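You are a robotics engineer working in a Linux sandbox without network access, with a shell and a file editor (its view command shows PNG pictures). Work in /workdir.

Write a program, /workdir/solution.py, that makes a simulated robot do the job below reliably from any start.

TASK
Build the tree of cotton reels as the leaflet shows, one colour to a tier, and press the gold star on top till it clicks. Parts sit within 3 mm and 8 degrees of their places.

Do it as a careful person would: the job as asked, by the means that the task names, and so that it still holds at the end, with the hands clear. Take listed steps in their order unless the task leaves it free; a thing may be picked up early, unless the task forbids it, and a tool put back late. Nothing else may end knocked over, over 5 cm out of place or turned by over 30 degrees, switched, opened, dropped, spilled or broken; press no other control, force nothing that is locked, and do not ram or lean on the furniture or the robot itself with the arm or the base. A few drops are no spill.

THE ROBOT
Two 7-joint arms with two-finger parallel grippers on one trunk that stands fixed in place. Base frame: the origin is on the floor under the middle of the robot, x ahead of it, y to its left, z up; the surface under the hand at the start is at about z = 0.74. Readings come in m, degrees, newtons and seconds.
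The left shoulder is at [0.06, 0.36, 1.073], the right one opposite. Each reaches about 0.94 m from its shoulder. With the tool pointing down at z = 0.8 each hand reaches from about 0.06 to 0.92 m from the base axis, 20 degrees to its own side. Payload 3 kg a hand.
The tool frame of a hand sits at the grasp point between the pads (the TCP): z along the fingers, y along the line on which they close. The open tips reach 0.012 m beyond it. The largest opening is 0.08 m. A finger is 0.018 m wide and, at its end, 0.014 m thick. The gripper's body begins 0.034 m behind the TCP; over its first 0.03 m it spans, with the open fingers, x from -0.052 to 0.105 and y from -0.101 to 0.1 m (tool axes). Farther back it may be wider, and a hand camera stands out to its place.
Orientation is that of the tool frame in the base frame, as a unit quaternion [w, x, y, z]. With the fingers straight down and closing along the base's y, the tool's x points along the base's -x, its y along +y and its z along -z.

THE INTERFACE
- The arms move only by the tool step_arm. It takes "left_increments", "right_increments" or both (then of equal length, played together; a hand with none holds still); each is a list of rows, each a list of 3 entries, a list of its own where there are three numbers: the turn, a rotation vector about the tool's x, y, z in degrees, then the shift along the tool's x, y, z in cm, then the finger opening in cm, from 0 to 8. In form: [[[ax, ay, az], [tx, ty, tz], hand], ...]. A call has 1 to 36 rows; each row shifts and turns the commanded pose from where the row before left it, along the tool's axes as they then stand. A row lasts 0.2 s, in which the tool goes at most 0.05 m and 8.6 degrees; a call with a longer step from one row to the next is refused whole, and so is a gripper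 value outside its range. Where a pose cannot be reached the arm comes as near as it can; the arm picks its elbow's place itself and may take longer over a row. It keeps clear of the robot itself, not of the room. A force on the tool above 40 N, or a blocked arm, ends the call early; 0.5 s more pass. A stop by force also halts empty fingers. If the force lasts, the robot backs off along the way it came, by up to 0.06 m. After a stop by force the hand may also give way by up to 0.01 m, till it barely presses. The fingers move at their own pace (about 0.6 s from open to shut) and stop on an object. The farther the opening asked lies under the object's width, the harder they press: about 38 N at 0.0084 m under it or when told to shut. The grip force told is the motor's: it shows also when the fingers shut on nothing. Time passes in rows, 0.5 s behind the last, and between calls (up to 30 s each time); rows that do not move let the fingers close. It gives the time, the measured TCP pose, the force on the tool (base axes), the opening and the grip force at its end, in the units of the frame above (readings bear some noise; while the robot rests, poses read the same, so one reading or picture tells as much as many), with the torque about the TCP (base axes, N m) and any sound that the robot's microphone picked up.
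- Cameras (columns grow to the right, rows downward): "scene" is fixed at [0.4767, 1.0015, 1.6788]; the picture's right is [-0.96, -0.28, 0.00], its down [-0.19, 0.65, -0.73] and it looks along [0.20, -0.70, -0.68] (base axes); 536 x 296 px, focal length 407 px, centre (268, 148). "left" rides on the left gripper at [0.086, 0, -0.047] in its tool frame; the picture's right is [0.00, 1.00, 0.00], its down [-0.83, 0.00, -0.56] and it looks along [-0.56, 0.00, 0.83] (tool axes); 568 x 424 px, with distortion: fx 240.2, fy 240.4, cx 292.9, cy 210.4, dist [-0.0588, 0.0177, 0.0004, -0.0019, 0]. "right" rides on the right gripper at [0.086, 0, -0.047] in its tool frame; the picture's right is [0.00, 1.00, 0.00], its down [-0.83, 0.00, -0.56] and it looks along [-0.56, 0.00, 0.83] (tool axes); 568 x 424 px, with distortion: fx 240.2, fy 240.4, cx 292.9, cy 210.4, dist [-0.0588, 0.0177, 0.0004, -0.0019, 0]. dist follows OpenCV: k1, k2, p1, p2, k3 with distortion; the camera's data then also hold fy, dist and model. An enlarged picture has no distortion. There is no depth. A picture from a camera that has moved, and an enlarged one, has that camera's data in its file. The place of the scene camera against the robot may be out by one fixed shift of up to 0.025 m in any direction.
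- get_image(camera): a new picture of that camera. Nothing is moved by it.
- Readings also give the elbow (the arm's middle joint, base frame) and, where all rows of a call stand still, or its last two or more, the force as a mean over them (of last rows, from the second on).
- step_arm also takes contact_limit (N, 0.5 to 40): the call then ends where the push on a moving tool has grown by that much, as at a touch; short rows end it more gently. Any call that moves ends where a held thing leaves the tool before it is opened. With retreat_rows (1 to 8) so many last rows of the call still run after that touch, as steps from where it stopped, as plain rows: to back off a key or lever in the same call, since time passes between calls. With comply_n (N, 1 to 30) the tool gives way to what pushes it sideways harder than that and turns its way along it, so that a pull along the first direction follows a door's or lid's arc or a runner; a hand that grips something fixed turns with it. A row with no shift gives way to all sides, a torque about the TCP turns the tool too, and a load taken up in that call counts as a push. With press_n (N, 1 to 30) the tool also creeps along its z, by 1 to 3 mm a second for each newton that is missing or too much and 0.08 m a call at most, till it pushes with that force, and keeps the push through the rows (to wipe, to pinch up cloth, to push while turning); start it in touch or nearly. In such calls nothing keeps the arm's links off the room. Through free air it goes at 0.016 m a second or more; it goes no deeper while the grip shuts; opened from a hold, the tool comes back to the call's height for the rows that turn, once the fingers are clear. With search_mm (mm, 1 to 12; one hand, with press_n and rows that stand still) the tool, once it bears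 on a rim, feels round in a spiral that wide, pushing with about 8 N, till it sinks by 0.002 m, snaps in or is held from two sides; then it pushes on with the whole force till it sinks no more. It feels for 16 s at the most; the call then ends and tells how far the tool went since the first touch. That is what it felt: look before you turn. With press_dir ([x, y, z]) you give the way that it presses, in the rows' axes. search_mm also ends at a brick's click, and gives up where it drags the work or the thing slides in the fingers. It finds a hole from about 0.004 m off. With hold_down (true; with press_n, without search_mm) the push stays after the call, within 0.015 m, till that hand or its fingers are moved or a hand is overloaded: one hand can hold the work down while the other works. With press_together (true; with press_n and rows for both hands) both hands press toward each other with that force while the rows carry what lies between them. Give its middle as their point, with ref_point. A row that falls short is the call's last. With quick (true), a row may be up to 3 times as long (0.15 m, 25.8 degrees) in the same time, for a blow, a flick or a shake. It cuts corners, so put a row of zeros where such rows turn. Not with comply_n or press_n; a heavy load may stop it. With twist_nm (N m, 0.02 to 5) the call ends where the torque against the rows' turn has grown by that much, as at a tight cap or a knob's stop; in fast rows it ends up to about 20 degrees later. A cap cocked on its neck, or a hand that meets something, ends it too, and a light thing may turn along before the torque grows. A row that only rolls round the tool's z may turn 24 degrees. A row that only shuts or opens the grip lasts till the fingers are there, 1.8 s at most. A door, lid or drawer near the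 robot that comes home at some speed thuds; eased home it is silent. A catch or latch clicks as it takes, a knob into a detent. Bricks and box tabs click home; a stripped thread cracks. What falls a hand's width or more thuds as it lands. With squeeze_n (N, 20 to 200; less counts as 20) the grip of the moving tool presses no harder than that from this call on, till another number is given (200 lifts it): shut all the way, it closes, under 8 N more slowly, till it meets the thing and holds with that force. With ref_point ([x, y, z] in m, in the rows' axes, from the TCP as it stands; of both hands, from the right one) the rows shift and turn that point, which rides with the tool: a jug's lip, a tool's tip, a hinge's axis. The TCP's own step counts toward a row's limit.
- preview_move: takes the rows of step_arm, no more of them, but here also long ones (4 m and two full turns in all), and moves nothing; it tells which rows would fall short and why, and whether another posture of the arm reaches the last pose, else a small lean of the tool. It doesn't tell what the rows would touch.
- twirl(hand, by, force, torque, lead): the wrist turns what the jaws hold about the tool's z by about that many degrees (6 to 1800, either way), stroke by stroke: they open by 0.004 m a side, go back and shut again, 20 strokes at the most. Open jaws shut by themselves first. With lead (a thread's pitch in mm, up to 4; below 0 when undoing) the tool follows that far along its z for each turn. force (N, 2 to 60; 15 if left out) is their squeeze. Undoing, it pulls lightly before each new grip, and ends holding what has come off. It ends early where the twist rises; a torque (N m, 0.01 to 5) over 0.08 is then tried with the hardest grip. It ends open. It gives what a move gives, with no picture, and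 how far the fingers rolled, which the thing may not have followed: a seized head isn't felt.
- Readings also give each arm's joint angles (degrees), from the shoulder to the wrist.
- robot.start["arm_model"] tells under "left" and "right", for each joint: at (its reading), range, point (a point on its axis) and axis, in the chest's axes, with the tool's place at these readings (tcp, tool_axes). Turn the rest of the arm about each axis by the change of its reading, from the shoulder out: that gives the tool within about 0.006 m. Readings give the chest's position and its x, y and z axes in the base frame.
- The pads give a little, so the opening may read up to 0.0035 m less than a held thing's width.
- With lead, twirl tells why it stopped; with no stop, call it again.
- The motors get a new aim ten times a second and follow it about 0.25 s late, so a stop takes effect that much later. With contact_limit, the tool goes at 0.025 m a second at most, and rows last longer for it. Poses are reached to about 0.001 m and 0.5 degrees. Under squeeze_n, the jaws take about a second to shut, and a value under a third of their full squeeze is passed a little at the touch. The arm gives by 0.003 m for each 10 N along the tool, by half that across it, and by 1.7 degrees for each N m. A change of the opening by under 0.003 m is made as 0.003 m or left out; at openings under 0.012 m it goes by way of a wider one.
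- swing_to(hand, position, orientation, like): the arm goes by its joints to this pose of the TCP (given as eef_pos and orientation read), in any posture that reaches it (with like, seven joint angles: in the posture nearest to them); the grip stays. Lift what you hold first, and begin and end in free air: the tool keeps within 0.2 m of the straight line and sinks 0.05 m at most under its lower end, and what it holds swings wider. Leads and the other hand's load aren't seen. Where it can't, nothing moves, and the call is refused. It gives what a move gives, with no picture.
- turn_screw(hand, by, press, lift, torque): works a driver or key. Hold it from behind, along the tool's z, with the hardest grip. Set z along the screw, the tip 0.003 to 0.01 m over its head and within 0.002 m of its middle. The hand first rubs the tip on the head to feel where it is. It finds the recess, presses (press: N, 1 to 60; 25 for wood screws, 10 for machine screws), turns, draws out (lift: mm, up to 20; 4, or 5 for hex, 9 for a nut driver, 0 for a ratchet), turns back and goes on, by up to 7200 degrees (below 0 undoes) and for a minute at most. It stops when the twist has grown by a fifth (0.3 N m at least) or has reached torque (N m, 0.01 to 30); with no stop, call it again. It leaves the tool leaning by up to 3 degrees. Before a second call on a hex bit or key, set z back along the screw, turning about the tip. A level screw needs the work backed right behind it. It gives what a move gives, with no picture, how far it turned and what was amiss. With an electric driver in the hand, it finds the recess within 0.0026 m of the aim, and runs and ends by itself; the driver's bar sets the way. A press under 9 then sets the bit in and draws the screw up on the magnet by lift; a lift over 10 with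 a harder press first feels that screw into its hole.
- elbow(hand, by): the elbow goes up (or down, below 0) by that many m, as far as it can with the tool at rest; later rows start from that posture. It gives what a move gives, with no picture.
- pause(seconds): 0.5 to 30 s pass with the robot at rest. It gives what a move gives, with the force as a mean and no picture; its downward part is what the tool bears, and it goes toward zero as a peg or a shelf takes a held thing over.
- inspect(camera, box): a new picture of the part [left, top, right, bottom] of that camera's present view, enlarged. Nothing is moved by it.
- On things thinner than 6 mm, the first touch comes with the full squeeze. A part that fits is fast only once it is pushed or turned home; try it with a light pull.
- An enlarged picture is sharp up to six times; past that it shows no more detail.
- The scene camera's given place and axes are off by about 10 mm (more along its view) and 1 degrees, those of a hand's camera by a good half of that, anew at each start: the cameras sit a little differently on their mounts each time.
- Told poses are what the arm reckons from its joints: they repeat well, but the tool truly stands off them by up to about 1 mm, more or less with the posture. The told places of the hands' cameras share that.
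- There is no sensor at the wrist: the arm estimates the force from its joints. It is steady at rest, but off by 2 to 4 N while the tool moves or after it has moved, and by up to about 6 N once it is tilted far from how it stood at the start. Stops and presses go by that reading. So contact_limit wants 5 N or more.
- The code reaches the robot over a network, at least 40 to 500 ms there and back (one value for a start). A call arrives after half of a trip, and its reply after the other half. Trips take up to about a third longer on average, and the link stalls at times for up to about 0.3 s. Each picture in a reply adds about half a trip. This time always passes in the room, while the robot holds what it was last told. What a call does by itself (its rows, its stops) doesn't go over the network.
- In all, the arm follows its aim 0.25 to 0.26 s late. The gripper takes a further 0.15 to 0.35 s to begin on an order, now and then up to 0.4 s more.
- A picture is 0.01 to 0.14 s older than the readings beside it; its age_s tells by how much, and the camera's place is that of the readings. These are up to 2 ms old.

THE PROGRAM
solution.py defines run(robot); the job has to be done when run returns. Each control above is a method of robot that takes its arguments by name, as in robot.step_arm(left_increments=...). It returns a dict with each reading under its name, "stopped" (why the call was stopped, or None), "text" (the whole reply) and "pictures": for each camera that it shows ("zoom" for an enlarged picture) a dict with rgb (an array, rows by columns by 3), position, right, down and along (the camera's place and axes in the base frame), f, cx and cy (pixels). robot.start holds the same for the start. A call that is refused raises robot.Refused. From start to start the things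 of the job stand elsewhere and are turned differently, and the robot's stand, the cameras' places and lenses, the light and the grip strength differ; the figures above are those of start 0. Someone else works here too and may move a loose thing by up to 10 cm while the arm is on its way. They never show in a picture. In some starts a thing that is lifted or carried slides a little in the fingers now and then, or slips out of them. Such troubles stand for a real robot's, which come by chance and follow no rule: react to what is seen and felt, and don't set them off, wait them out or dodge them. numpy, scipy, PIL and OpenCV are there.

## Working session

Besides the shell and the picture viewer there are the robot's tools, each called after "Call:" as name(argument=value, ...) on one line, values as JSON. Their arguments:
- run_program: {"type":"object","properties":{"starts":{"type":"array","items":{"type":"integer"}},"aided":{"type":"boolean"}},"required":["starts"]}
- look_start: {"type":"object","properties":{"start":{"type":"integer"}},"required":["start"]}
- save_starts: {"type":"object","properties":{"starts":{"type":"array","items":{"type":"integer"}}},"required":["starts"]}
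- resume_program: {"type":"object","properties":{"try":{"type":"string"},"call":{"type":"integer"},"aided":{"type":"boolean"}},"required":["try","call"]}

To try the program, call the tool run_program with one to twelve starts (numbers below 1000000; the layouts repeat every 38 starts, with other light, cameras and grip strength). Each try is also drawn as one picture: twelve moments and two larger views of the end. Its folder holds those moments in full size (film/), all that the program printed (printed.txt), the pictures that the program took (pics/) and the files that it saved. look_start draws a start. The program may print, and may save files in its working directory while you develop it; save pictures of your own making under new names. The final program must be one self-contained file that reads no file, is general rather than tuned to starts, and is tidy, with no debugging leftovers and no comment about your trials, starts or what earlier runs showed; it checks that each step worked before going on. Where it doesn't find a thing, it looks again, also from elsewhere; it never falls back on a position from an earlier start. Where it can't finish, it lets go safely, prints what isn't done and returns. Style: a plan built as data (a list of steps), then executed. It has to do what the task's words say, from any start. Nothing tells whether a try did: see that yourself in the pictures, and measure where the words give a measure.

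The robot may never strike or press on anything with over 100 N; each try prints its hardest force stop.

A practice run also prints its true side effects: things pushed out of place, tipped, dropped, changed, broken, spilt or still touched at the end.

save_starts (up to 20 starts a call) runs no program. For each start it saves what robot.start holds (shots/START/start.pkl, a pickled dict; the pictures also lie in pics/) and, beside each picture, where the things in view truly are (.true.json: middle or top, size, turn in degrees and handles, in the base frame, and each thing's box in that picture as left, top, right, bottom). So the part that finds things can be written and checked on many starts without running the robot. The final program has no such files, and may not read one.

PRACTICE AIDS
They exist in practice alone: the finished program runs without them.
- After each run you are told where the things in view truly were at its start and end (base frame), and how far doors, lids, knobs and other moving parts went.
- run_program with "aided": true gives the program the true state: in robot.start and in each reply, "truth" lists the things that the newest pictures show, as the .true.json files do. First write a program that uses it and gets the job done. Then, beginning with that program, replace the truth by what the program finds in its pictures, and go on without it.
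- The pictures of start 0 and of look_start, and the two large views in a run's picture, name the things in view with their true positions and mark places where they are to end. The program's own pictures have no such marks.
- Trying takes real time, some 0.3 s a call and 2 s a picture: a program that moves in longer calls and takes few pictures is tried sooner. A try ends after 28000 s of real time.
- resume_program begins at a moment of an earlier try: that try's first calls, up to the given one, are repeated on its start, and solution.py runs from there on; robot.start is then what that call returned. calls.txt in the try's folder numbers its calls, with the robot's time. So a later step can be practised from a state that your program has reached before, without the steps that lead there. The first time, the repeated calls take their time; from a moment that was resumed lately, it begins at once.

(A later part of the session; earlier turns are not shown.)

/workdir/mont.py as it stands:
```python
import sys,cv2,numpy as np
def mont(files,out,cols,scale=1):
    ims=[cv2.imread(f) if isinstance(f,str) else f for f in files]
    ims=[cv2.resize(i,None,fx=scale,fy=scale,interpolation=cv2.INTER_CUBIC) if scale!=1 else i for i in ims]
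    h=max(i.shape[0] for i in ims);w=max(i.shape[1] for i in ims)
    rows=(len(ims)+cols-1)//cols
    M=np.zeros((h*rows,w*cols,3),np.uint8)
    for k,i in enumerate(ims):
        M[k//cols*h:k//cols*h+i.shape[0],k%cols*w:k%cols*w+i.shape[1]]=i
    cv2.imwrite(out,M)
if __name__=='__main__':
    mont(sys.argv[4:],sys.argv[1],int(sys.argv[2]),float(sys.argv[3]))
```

View /workdir/v/a.png

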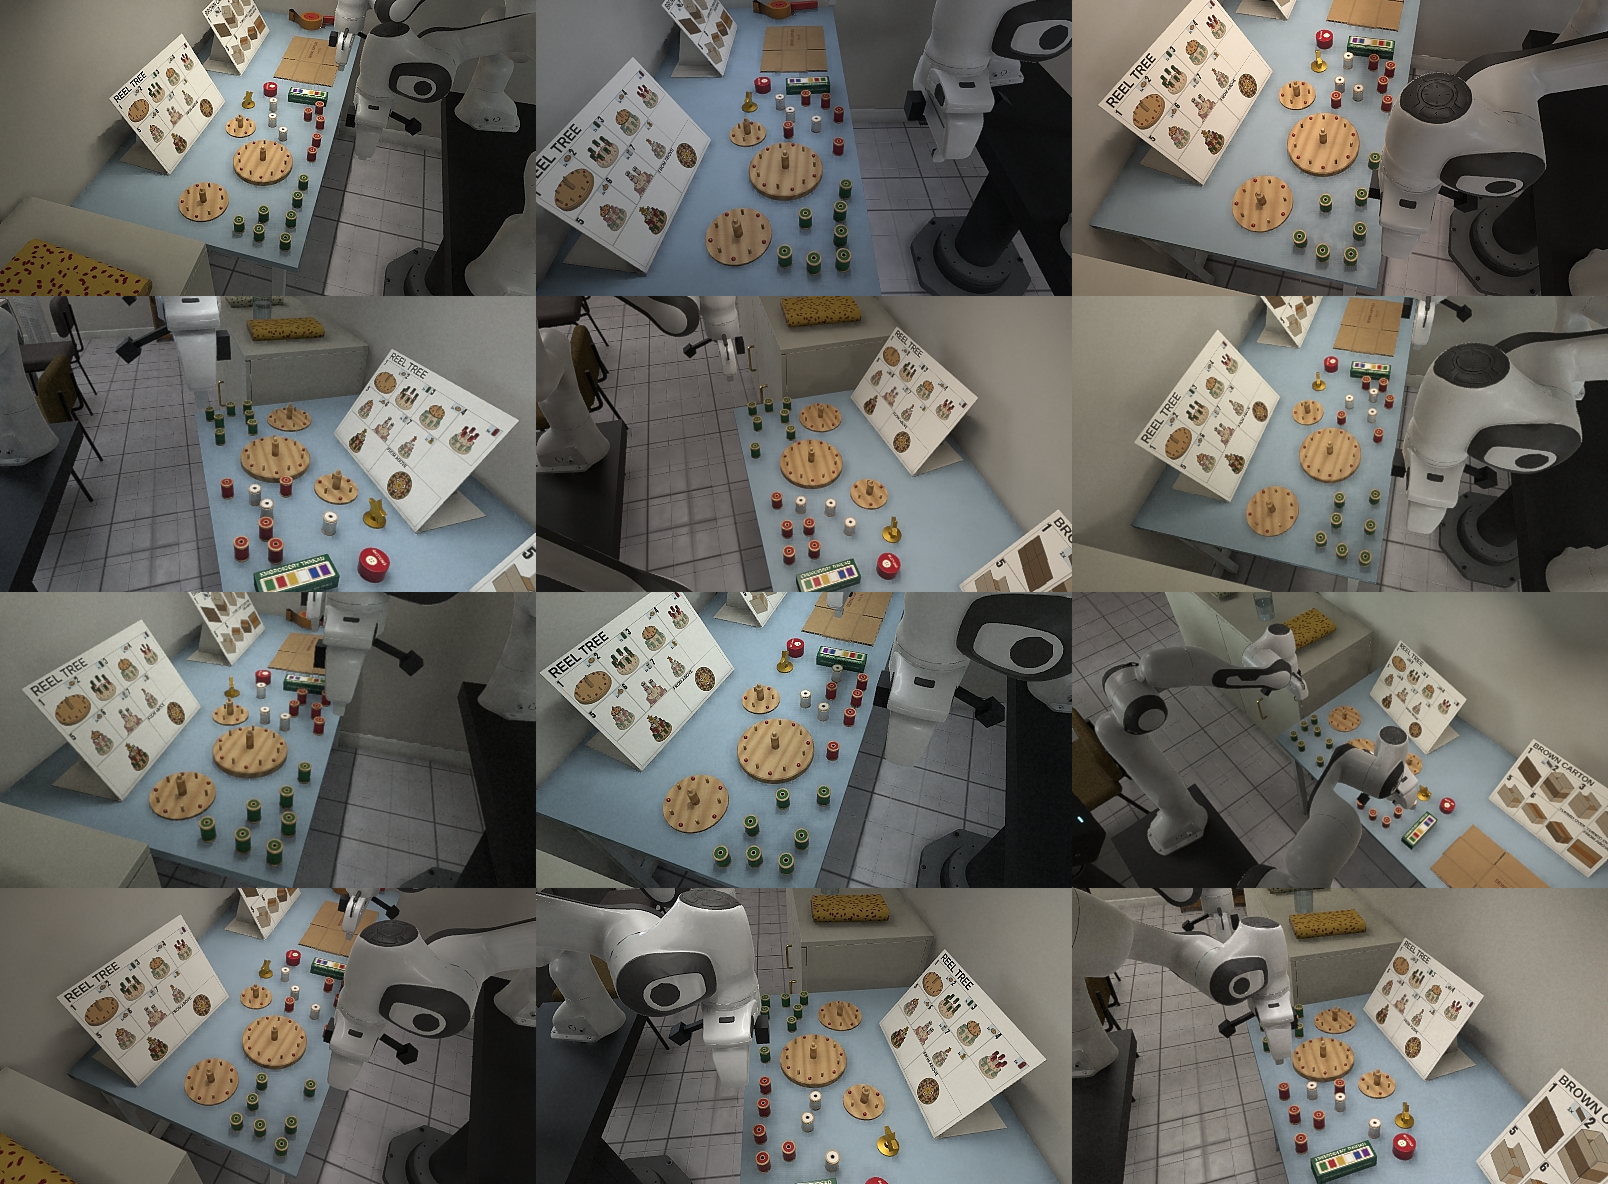

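View /workdir/v/b.png

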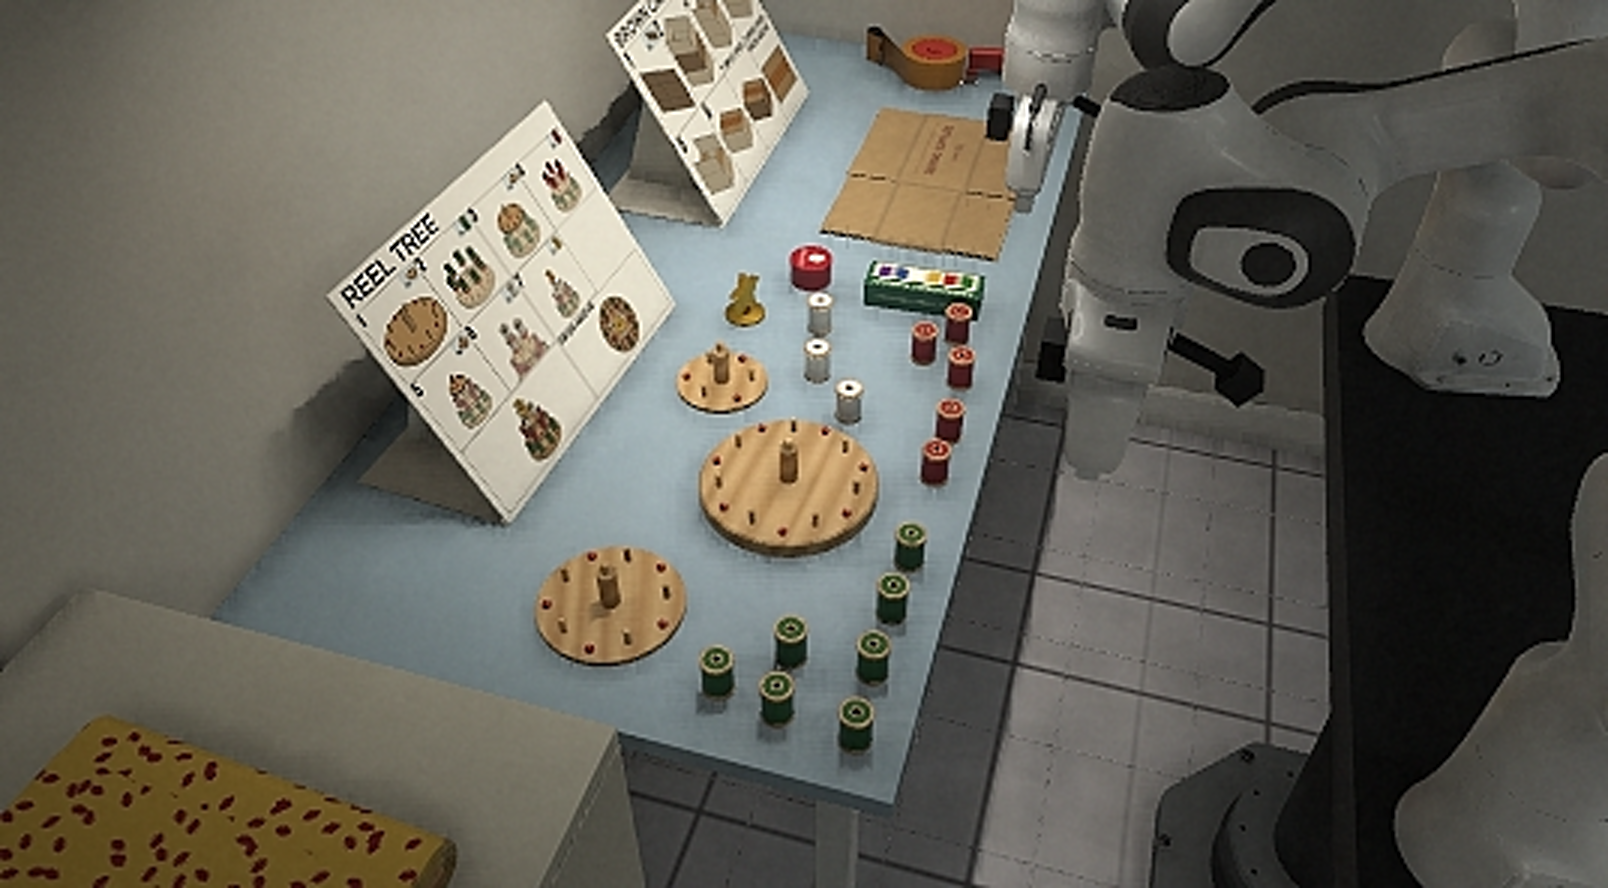

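```bash
cd /workdir; cat > lib0.py <<'E'
import numpy as np, cv2, pickle
from scipy.spatial.transform import Rotation as Rot
def Rq(q): return Rot.from_quat([q[1],q[2],q[3],q[0]]).as_matrix()
DOWN=np.diag([-1.,1,-1])
def Rz(a): return Rot.from_euler('z',a,degrees=True).as_matrix()
def Ry(a): return Rot.from_euler('y',a,degrees=True).as_matrix()
def Rx(a): return Rot.from_euler('x',a,degrees=True).as_matrix()
class A:
    def __init__(s,robot):
        s.r=robot; s.last=robot.start; s.g={'left':8,'right':8}; s.n=0
    def pose(s,h): return np.array(s.last[h+'_eef_pos']),Rq(s.last[h+'_orientation'])
    def rows(s,h,p,R,g=None,step=0.04,n=None):
        p0,R0=s.pose(h)
        if R is None:R=R0
        if g is not None:s.g[h]=g
        rv=Rot.from_matrix(R0.T@R).as_rotvec(degrees=True)
        d=np.array(p)-p0
        if n is None:n=int(max(1,np.ceil(np.linalg.norm(d)/step),np.ceil(np.linalg.norm(rv)/8)))
        rows=[];Rc=R0
        for i in range(n):
            rows.append([list(rv/n),list(Rc.T@d/n*100),s.g[h]])
            Rc=Rc@Rot.from_rotvec(rv/n,degrees=True).as_matrix()
        return rows
    def move(s,h,p,R=None,g=None,step=0.04,n=None,**kw):
        rows=s.rows(h,p,R,g,step,n)
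        for i in range(0,len(rows),36):
            s.last=s.r.step_arm(**{h+'_increments':rows[i:i+36]},**kw)
        print('move',h,np.round(p,4),'->',s.last[h+'_eef_pos'],s.last[h+'_force'],s.last[h+'_gripper_width'],s.last['stopped'],s.last['clock'],list(s.last.get('pictures',{})))
        return s.last
    def keep(s,name,pic):
        cv2.imwrite(name+'.png',pic['rgb'][...,::-1]); pickle.dump((pic,{k:v for k,v in s.last.items() if k!='pictures'}),open(name+'.pkl','wb'))
    def img(s,cam,name):
        r=s.r.get_image(camera=cam); s.keep(name,r['pictures'][cam]); return r['pictures'][cam]
    def zoom(s,cam,box,name):
        r=s.r.inspect(camera=cam,box=[int(b) for b in box]); s.keep(name,r['pictures']['zoom']); return r['pictures']['zoom']
E
cat lib0.py > solution.py; cat >> solution.py <<'E'
def run(robot):
    a=A(robot)
    z=a.zoom('scene',[100,25,235,180],'z_leaf_scene')
    print({k:(v if k!='rgb' else v.shape) for k,v in z.items()})
    r=a.move('left',[0.72,0.20,1.05],Ry(-15)@DOWN)
    print(r['text']); print(r.keys())
    a.img('left','leaf')
    a.move('left',[0.85,0.20,1.02],Ry(-20)@DOWN)
    a.img('left','leaf2')
    for i,b in enumerate([[0,0,284,212],[284,0,568,212],[0,212,284,424],[284,212,568,424],[142,106,426,318]]):
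        z=a.zoom('left',b,'leaf2z%d'%i)
    print({k:(v if k!='rgb' else v.shape) for k,v in z.items()})
    a.move('left',[0.72,0.12,0.90],DOWN)
    a.img('left','base')
    a.zoom('left',[193,110,393,260],'basez')
    a.move('left',[0.82,0.325,0.88],DOWN)
    a.img('left','large')
    a.zoom('left',[193,130,393,280],'largez')
    a.move('left',[0.65,0.40,1.0],DOWN)
    a.move('right',[0.82,-0.1,0.90],DOWN)
    a.img('right','star')
    a.zoom('right',[193,130,393,280],'starz')
    a.move('right',[0.78,-0.1,0.87],Ry(-20)@DOWN)
    a.img('right','star2')
    a.zoom('right',[193,130,393,280],'star2z')
E
```

```text
(no output)
```

Call:
run_program(starts=[0], aided=true)

```text
start 0: the program ran to its end; ended at 20 s after 23 calls; force stops 0; side effects: none; picture: runs/003_start0/film.png
truly, at the start (base frame, m): tree base middle [0.747, 0.12, 0.779], turned -90.0 degrees; green cotton reel middle [0.596, 0.406, 0.762], turned -48.0 degrees; green cotton reel middle [0.599, 0.329, 0.762], turned -31.0 degrees; green cotton reel middle [0.598, 0.182, 0.762], turned 24.0 degrees; green cotton reel middle [0.672, 0.399, 0.762], turned 56.0 degrees; green cotton reel middle [0.679, 0.333, 0.762], turned 87.0 degrees; green cotton reel middle [0.599, 0.254, 0.762], turned 155.0 degrees; green cotton reel middle [0.734, 0.387, 0.762], turned 168.0 degrees; large round tier middle [0.869, 0.325, 0.772], turned -67.0 degrees; red cotton reel middle [0.625, -0.202, 0.762], turned -94.0 degrees; red cotton reel middle [0.604, -0.118, 0.762], turned -91.0 degrees; red cotton reel middle [0.599, 0.052, 0.762], turned -26.0 degrees; red cotton reel middle [0.657, -0.153, 0.762], turned -2.0 degrees; red cotton reel middle [0.598, -0.02, 0.762],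 turned 53.0 degrees; small round tier middle [0.878, -0.033, 0.772], turned -76.0 degrees; white cotton reel middle [0.773, -0.083, 0.762], turned 122.0 degrees
truly, at the end (base frame, m): tree base middle [0.747, 0.12, 0.779], turned -90.0 degrees; green cotton reel middle [0.596, 0.406, 0.762], turned -48.0 degrees; green cotton reel middle [0.599, 0.329, 0.762], turned -31.0 degrees; green cotton reel middle [0.598, 0.182, 0.762], turned 24.0 degrees; green cotton reel middle [0.672, 0.399, 0.762], turned 56.0 degrees; green cotton reel middle [0.679, 0.333, 0.762], turned 87.0 degrees; green cotton reel middle [0.599, 0.254, 0.762], turned 155.0 degrees; green cotton reel middle [0.734, 0.387, 0.762], turned 168.0 degrees; large round tier middle [0.869, 0.325, 0.772], turned -67.0 degrees; red cotton reel middle [0.599, 0.052, 0.762], turned -26.0 degrees; red cotton reel middle [0.598, -0.02, 0.762], turned 53.0 degrees; small round tier middle [0.878, -0.033, 0.772], turned -76.0 degrees; white cotton reel middle [0.773, -0.083, 0.762], turned 122.0 degrees; white cotton reel middle [0.796, -0.175, 0.762], turned 119.0 degrees; white cotton reel middle [0.717, -0.021, 0.762], turned -170.0 degrees; gold star middle [0.897, -0.175, 0.772], turned -104.0 degrees
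{'position': array([0.4767, 1.0015, 1.6788]), 'right': array([-0.9604, -0.2786,  0.    ]), 'down': array([-0.1898,  0.6543, -0.732 ]), 'along': array([ 0.204 , -0.703 , -0.6813]), 'f': 776.5, 'cx': 459.9, 'cy': 234.9, 'age_s': 0.136, 'rgb': (296, 536, 3)}
move left [0.72 0.2  1.05] -> [0.7196, 0.2002, 1.0504] [-0.3, 0.6, -1.4] 0.08 None 3.3 []
clock: 3.3
left_eef_pos: [0.7196, 0.2002, 1.0504]
left_orientation: [0.13, -0.001, 0.992, -0.001]
left_force: [-0.3, 0.6, -1.4]
left_wrist_torque: [0.08, 0.13, 0.0]
left_gripper_width: 0.08
left_grasp_force: 0.1
left_joint angles: [6.0, 16.7, 8.9, 103.9, -8.5, 45.4, 19.5]
left_elbow: [0.227, 0.3291, 1.352]
right_eef_pos: [0.5545, -0.1371, 1.0204]
right_orientation: [0.0, 0.0, 1.0, 0.0]
right_force: [1.1, 0.1, 0.8]
right_wrist_torque: [0.02, 0.15, -0.02]
right_gripper_width: 0.08
right_grasp_force: 0.0
right_joint angles: [19.7, 2.2, 4.6, 123.6, -0.2, 54.1, 24.4]
right_elbow: [0.147, -0.322, 1.3859]
left joints allow a turn about the tool's z of: [250.0, -100.0]
chest position: [-0.0001, 0.0001, 1.0731]
chest axes: [[1.0, 0.0, 0.0], [0.0, 1.0, 0.0], [0.0, 0.0, 1.0]]
dict_keys(['stopped', 'text', 'clock', 'left_eef_pos', 'left_orientation', 'left_force', 'left_wrist_torque', 'left_gripper_width', 'left_grasp_force', 'left_joint angles', 'left_elbow', 'right_eef_pos', 'right_orientation', 'right_force', 'right_wrist_torque', 'right_gripper_width', 'right_grasp_force', 'right_joint angles', 'right_elbow', "left joints allow a turn about the tool's z of", 'chest position', 'chest axes', 'truth', 'pictures'])
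move left [0.85 0.2  1.02] -> [0.8505, 0.1994, 1.0199] [0.4, -0.9, -0.1] 0.08 None 5.8 []
{'position': array([0.7532, 0.2001, 1.0346]), 'right': array([2.6e-03, 1.0e+00, 3.0e-04]), 'down': array([ 0.5827, -0.0018,  0.8127]), 'along': array([ 0.8127, -0.002 , -0.5827]), 'f': 464.0, 'cx': 301.0, 'cy': 207.5, 'age_s': 0.109, 'rgb': (421, 568, 3)}
move left [0.72 0.12 0.9 ] -> [0.7192, 0.1206, 0.8999] [0.1, 0.8, -0.6] 0.08 None 9.3 []
move left [0.82  0.325 0.88 ] -> [0.8206, 0.3245, 0.8796] [-0.4, -1.0, -0.4] 0.08 None 11.8 []
move left [0.65 0.4  1.  ] -> [0.6514, 0.3987, 1.0006] [-1.3, 1.8, -1.1] 0.08 None 15.0 []
move right [ 0.82 -0.1   0.9 ] -> [0.8196, -0.1, 0.9005] [0.6, -1.6, -0.9] 0.08 None 17.6 []
move right [ 0.78 -0.1   0.87] -> [0.7803, -0.1002, 0.8704] [0.8, -0.2, -0.2] 0.08 None 19.7 []
```

```bash
cd /workdir; ls runs/003_start0 runs/003_start0/*/; cat runs/003_start0/calls.txt
```

```text
runs/003_start0:
base.pkl
base.png
basez.pkl
basez.png
calls.txt
film
film.png
large.pkl
large.png
largez.pkl
largez.png
leaf.pkl
leaf.png
leaf2.pkl
leaf2.png
leaf2z0.pkl
leaf2z0.png
leaf2z1.pkl
leaf2z1.png
leaf2z2.pkl
leaf2z2.png
leaf2z3.pkl
leaf2z3.png
leaf2z4.pkl
leaf2z4.png
pics
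printed.txt
solution.py
star.pkl
star.png
star2.pkl
star2.png
star2z.pkl
star2z.png
starz.pkl
starz.png
z_leaf_scene.pkl
z_leaf_scene.png

runs/003_start0/film/:
00_0s.png
01_0s.png
02_6s.png
03_6s.png
04_6s.png
05_12s.png
06_12s.png
07_18s.png
08_18s.png
09_18s.png
10_20s.png
11_20s.png

runs/003_start0/pics/:
000_left.json
000_left.png
000_right.json
000_right.png
000_scene.json
000_scene.png
001_zoom.json
001_zoom.png
003_left.json
003_left.png
006_left.json
006_left.png
007_zoom.json
007_zoom.png
008_zoom.json
008_zoom.png
009_zoom.json
009_zoom.png
010_zoom.json
010_zoom.png
011_zoom.json
011_zoom.png
013_left.json
013_left.png
014_zoom.json
014_zoom.png
017_left.json
017_left.png
018_zoom.json
018_zoom.png
022_right.json
022_right.png
023_zoom.json
023_zoom.png
025_right.json
025_right.png
026_zoom.json
026_zoom.png
1 0.1 s inspect
2 3.3 s step_arm
3 3.5 s get_image
4 5.8 s step_arm
5 6.0 s get_image
6 6.3 s inspect
7 6.5 s inspect
8 6.8 s inspect
9 7.1 s inspect
10 7.4 s inspect
11 9.3 s step_arm
12 9.5 s get_image
13 9.8 s inspect
14 11.8 s step_arm
15 11.9 s get_image
16 12.2 s inspect
17 15.0 s step_arm
18 17.6 s step_arm
19 17.8 s get_image
20 18.1 s inspect
21 19.7 s step_arm
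22 19.9 s get_image
23 20.2 s inspect
```

```bash
cd /workdir; R=runs/003_start0; python3 mont.py v/a.png 2 1.4 $R/leaf.png $R/leaf2.png $R/z_leaf_scene.png $R/leaf2z4.png; python3 mont.py v/b.png 3 1 $R/base.png $R/large.png $R/star.png $R/basez.png $R/largez.png $R/starz.png $R/star2.png $R/star2z.png
```

```text
(no output)
```

View /workdir/v/a.png

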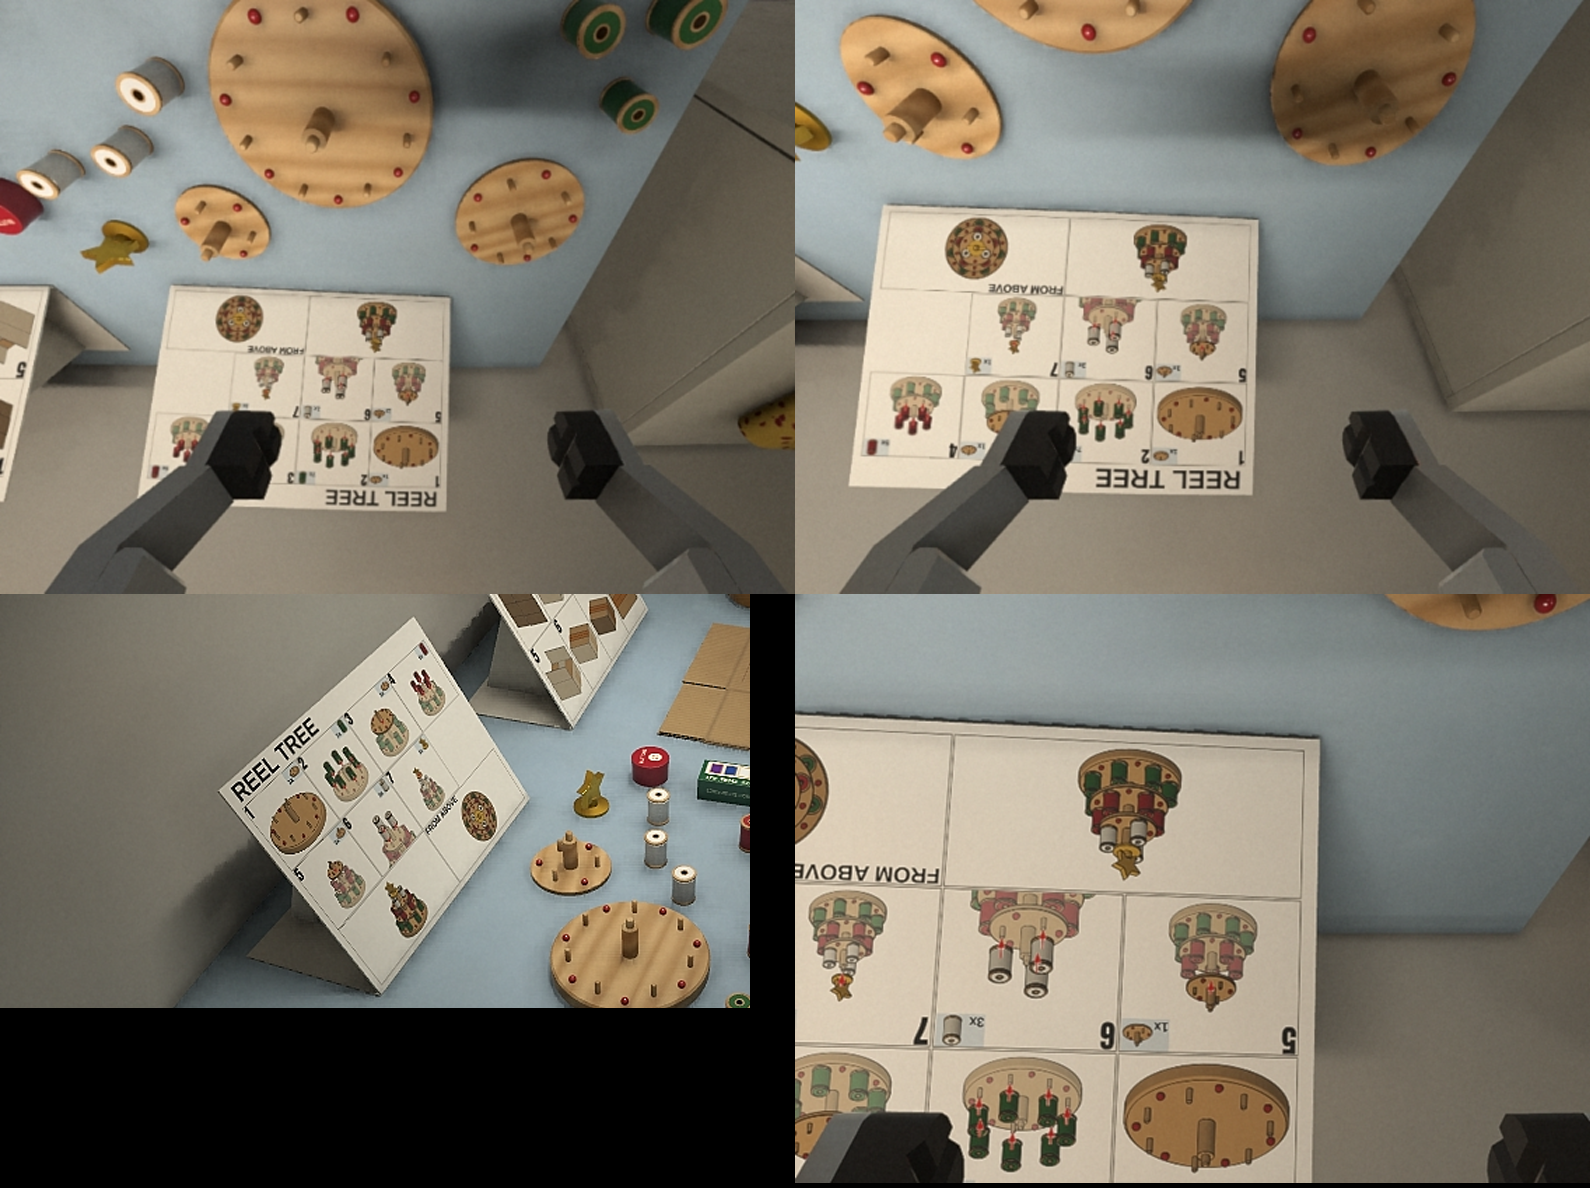

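View /workdir/v/b.png

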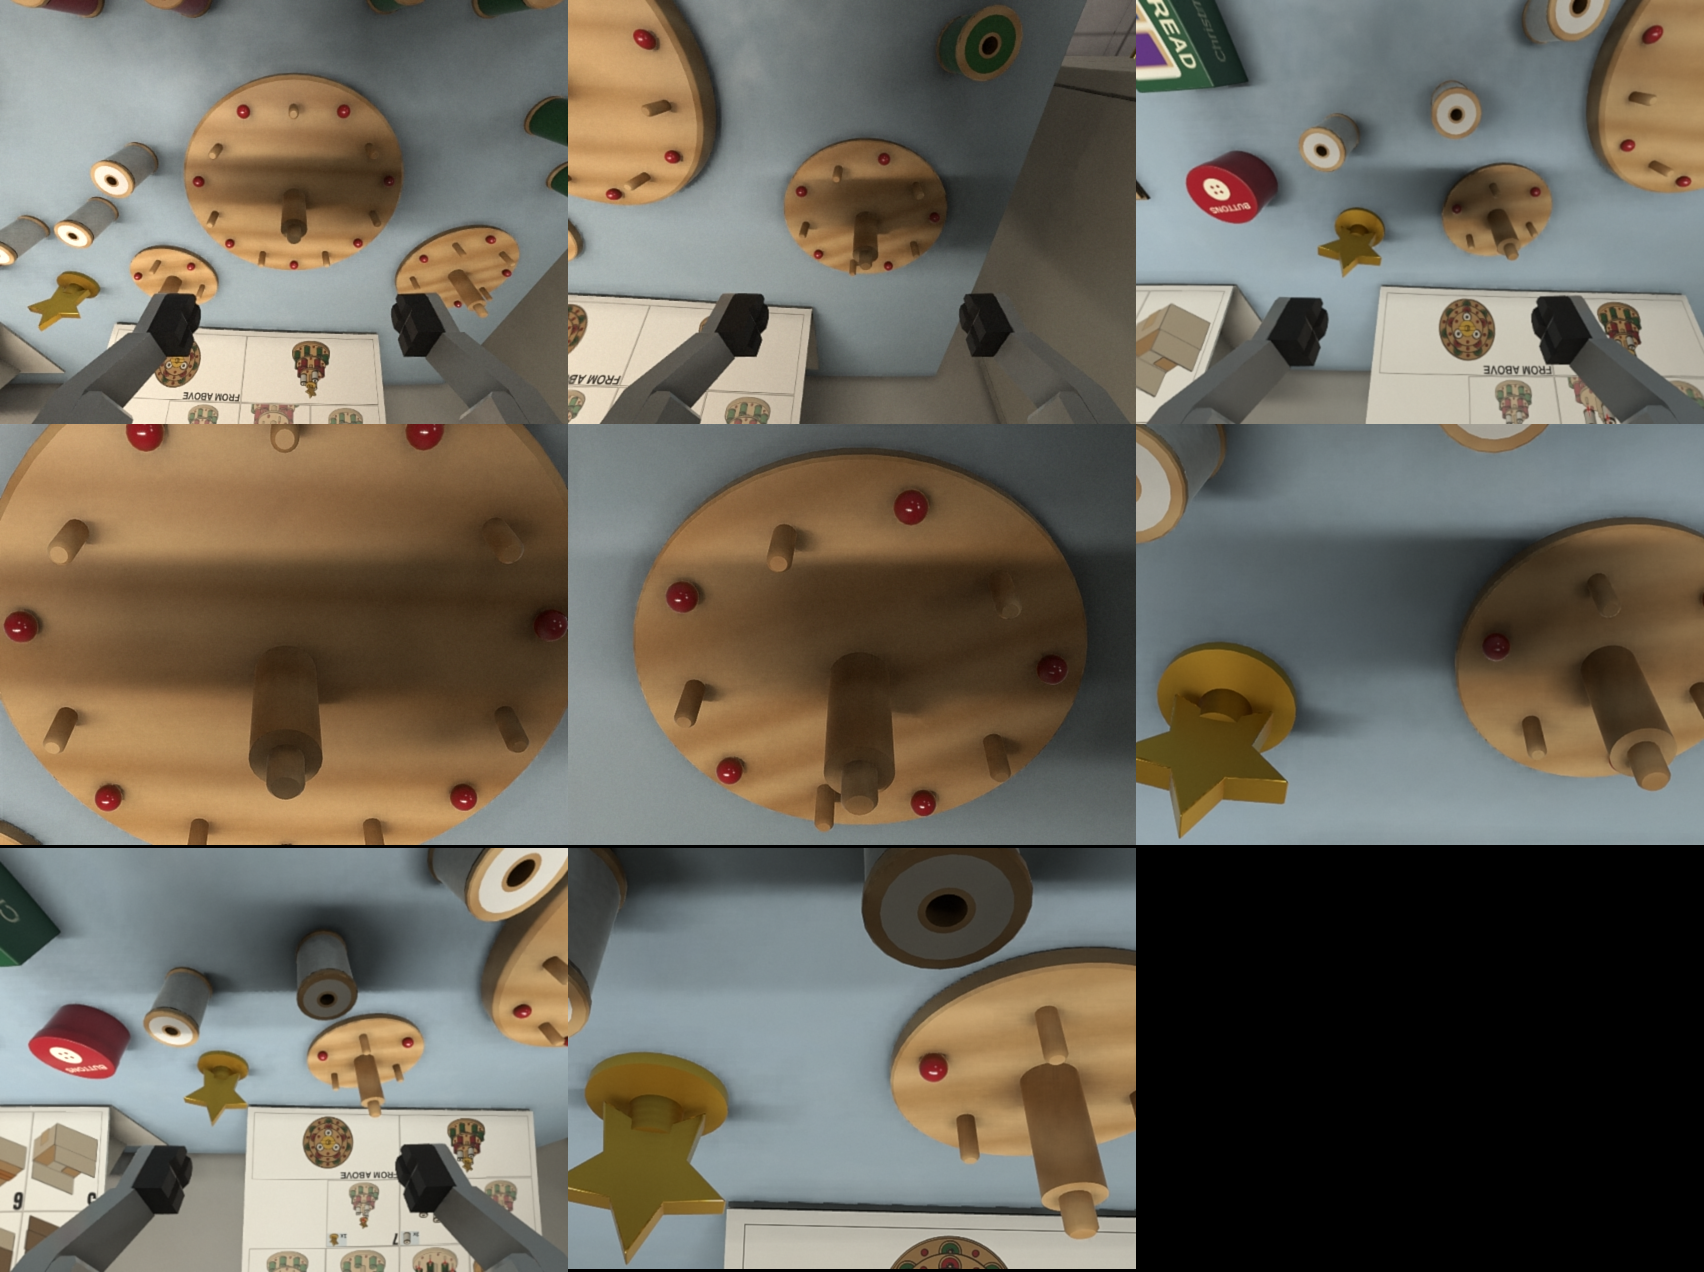

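```bash
cd /workdir; cat lib0.py > solution.py; cat >> solution.py <<'E'
def run(robot):
    a=A(robot)
    a.move('left',[0.85,0.20,1.02],Ry(-20)@DOWN,g=8)
    a.img('left','leaf2')
    for i,(x,y,w) in enumerate([(130,178,80),(260,183,80),(289,236,80),(220,234,80),(158,234,80),(88,290,90),(220,298,90),(289,298,90)]):
        a.zoom('left',[x-w/2*1.2,y-w/2*0.9,x+w/2*1.2,y+w/2*0.9],'lz%d'%i)
    a.move('left',[0.86,0.12,1.05],Ry(-20)@DOWN)
    a.img('left','leaf3')
    for i,(x,y,w) in enumerate([(200,180,110),(350,180,110),(220,270,110),(290,270,110),(380,270,110),(200,330,110)]):
        a.zoom('left',[x-w/2*1.2,y-w/2*0.9,x+w/2*1.2,y+w/2*0.9],'mz%d'%i)
    a.move('left',[0.70,0.12,1.05],DOWN)
E
```

```text
(no output)
```

Call:
run_program(starts=[0], aided=true)

```text
start 0: the program ran to its end; ended at 11 s after 19 calls; force stops 0; side effects: none; picture: runs/004_start0/film.png
truly, at the start (base frame, m): tree base middle [0.747, 0.12, 0.779], turned -90.0 degrees; green cotton reel middle [0.596, 0.406, 0.762], turned -48.0 degrees; green cotton reel middle [0.599, 0.329, 0.762], turned -31.0 degrees; green cotton reel middle [0.598, 0.182, 0.762], turned 24.0 degrees; green cotton reel middle [0.672, 0.399, 0.762], turned 56.0 degrees; green cotton reel middle [0.679, 0.333, 0.762], turned 87.0 degrees; green cotton reel middle [0.599, 0.254, 0.762], turned 155.0 degrees; green cotton reel middle [0.734, 0.387, 0.762], turned 168.0 degrees; large round tier middle [0.869, 0.325, 0.772], turned -67.0 degrees; red cotton reel middle [0.625, -0.202, 0.762], turned -94.0 degrees; red cotton reel middle [0.604, -0.118, 0.762], turned -91.0 degrees; red cotton reel middle [0.599, 0.052, 0.762], turned -26.0 degrees; red cotton reel middle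 [0.657, -0.153, 0.762], turned -2.0 degrees; red cotton reel middle [0.598, -0.02, 0.762], turned 53.0 degrees; small round tier middle [0.878, -0.033, 0.772], turned -76.0 degrees; white cotton reel middle [0.773, -0.083, 0.762], turned 122.0 degrees
truly, at the end (base frame, m): tree base middle [0.747, 0.12, 0.779], turned -90.0 degrees; green cotton reel middle [0.596, 0.406, 0.762], turned -48.0 degrees; green cotton reel middle [0.599, 0.329, 0.762], turned -31.0 degrees; green cotton reel middle [0.598, 0.182, 0.762], turned 24.0 degrees; green cotton reel middle [0.672, 0.399, 0.762], turned 56.0 degrees; green cotton reel middle [0.679, 0.333, 0.762], turned 87.0 degrees; green cotton reel middle [0.599, 0.254, 0.762], turned 155.0 degrees; green cotton reel middle [0.734, 0.387, 0.762], turned 168.0 degrees; large round tier middle [0.869, 0.325, 0.772], turned -67.0 degrees; red cotton reel middle [0.625, -0.202, 0.762], turned -94.0 degrees; red cotton reel middle [0.604, -0.118, 0.762], turned -91.0 degrees; red cotton reel middle [0.599, 0.052, 0.762], turned -26.0 degrees; red cotton reel middle [0.657, -0.153, 0.762], turned -2.0 degrees; red cotton reel middle [0.598, -0.02, 0.762], turned 53.0 degrees; small round tier middle [0.878, -0.033, 0.772], turned -76.0 degrees; white cotton reel middle [0.773, -0.083, 0.762], turned 122.0 degrees
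move left [0.85 0.2  1.02] -> [0.8495, 0.2006, 1.0207] [-0.9, -1.3, -1.2] 0.08 None 2.8 []
move left [0.86 0.12 1.05] -> [0.8608, 0.1205, 1.0486] [0.6, 0.0, -0.6] 0.08 None 6.7 []
move left [0.7  0.12 1.05] -> [0.6996, 0.1192, 1.0512] [2.3, 0.0, 0.5] 0.08 None 10.4 []
```

```bash
cd /workdir; R=runs/004_start0; python3 - <<'E'
from mont import *
R='runs/004_start0/'
mont([cv2.imread(R+'lz%d.png'%i)[::-1,::-1].copy() for i in range(8)],'v/a.png',3)
mont([cv2.imread(R+'mz%d.png'%i)[::-1,::-1].copy() for i in range(6)],'v/b.png',3)
E
```

```text
(no output)
```

View /workdir/v/a.png

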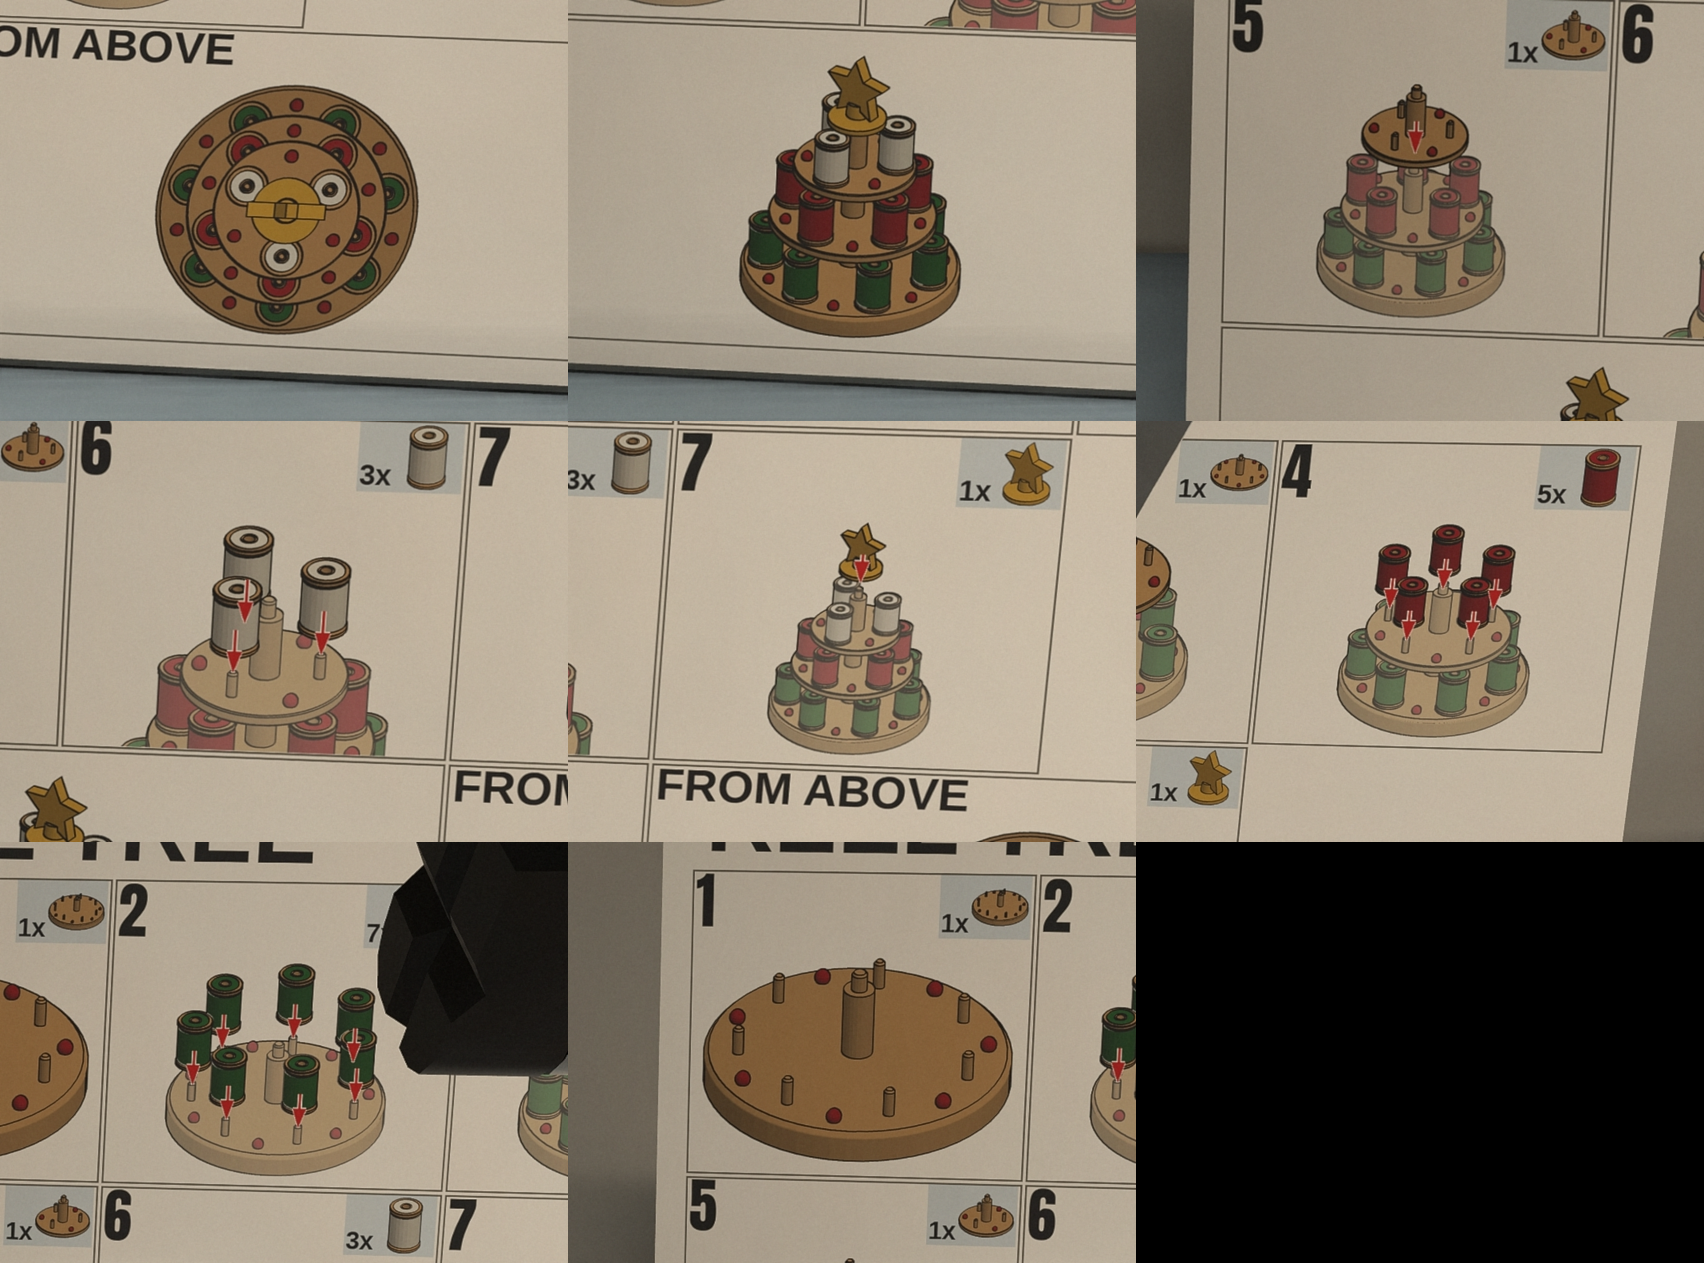

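View /workdir/v/b.png

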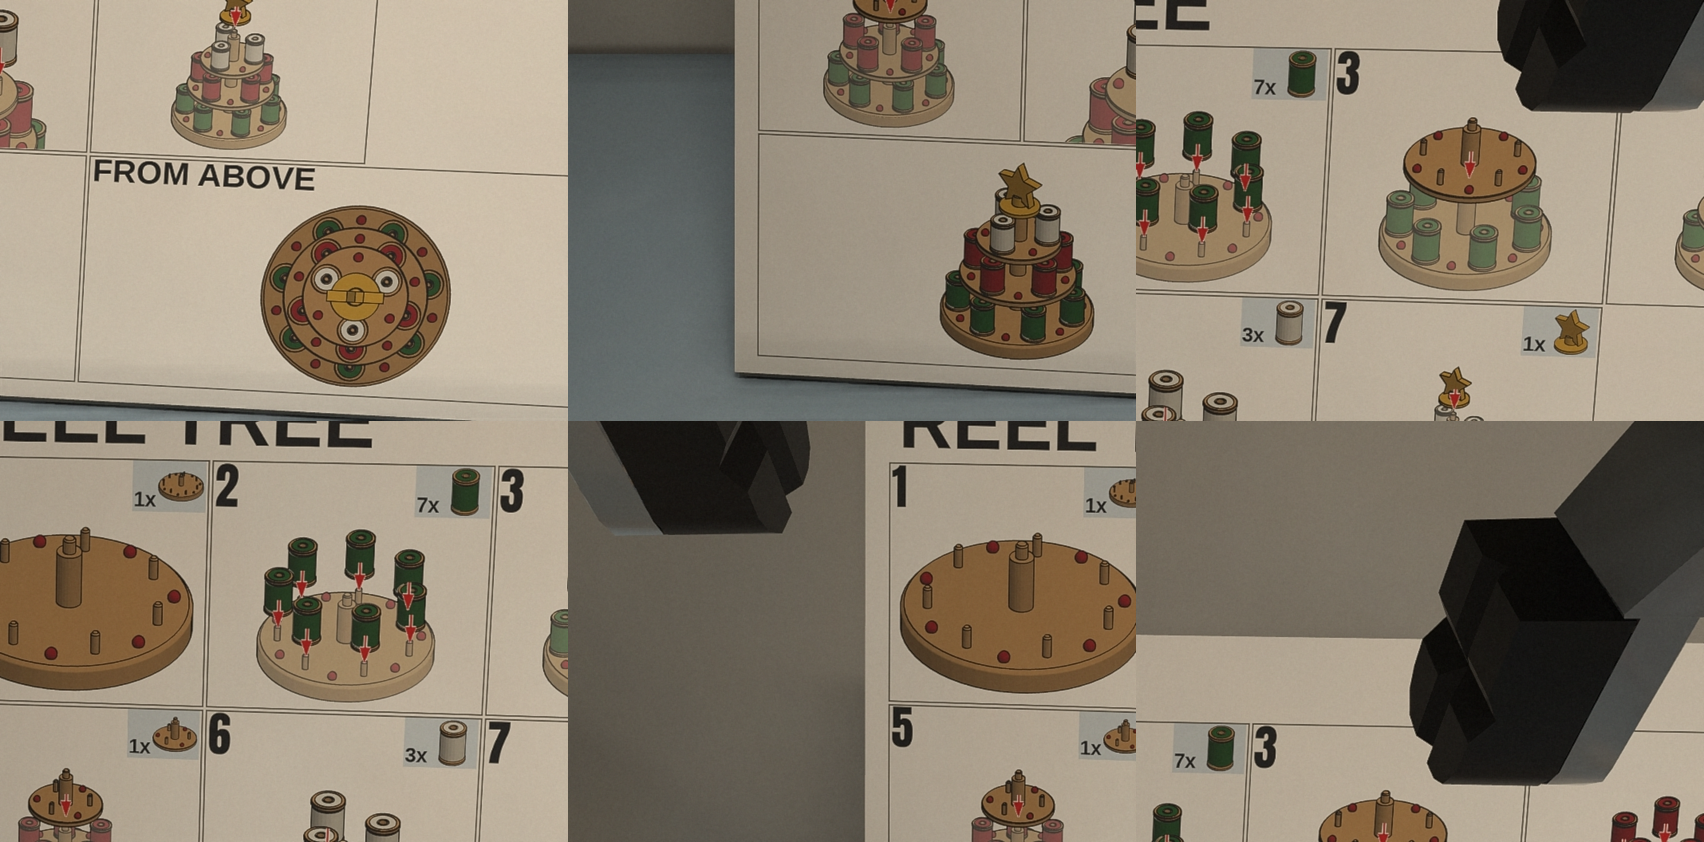

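```bash
cd /workdir; cat lib0.py > solution.py; cat >> solution.py <<'E'
def T(head,tilt,flip=True):
    return Rz(head)@Ry(-tilt)@Rz(-179.9 if flip else 0)@DOWN
def run(robot):
    a=A(robot)
    # look at the right hand with the left camera
    a.move('right',[0.62,-0.05,1.0],DOWN,g=3.2)
    Rl=Rz(-90)@Ry(-56)@DOWN
    a.move('left',[0.62-0.03,0.20,1.12],Rz(-90)@DOWN)
    a.move('left',[0.62-0.03,0.20,1.10],Rl)
    a.img('left','h0'); a.zoom('left',[150,60,436,274],'h0z')
    a.move('right',[0.62,-0.05,1.0],Rz(-90)@DOWN)
    a.img('left','h1'); a.zoom('left',[150,60,436,274],'h1z')
    a.move('right',[0.62,-0.05,1.0],Rz(-135)@DOWN)
    a.move('right',[0.62,-0.05,1.0],Rz(-178)@DOWN)
    a.img('left','h2'); a.zoom('left',[150,60,436,274],'h2z')
    a.move('left',[0.5,0.40,1.10],Rz(-90)@DOWN)
    a.move('right',[0.75,-0.1,0.95],T(22,20))
    print(a.last['text'])
    for x,y,z,t in [(0.878,-0.033,0.783,25),(0.878,-0.033,0.783,30),(0.878,-0.033,0.783,35),(0.878,-0.033,0.783,45),(0.899,-0.04,0.783,35),(0.899,-0.04,0.783,45),(0.89,-0.04,0.783,45),(0.897,-0.175,0.78,20),(0.897,-0.175,0.78,30)]:
        rows=a.rows('right',[x,y,z],T(22,t))
        r=robot.preview_move(right_increments=rows)
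        print(x,y,z,t,r['text'], [k for k in r])
    a.move('right',[0.878,-0.033,0.86],T(22,35))
    print(a.last['text'])
    a.img('right','t0'); a.img('scene','t0s')
    a.move('right',[0.92,-0.033,0.86],T(22,45))
    print(a.last['text'])
    a.move('right',[0.75,-0.1,0.95],T(22,20))
E
```

```text
(no output)
```

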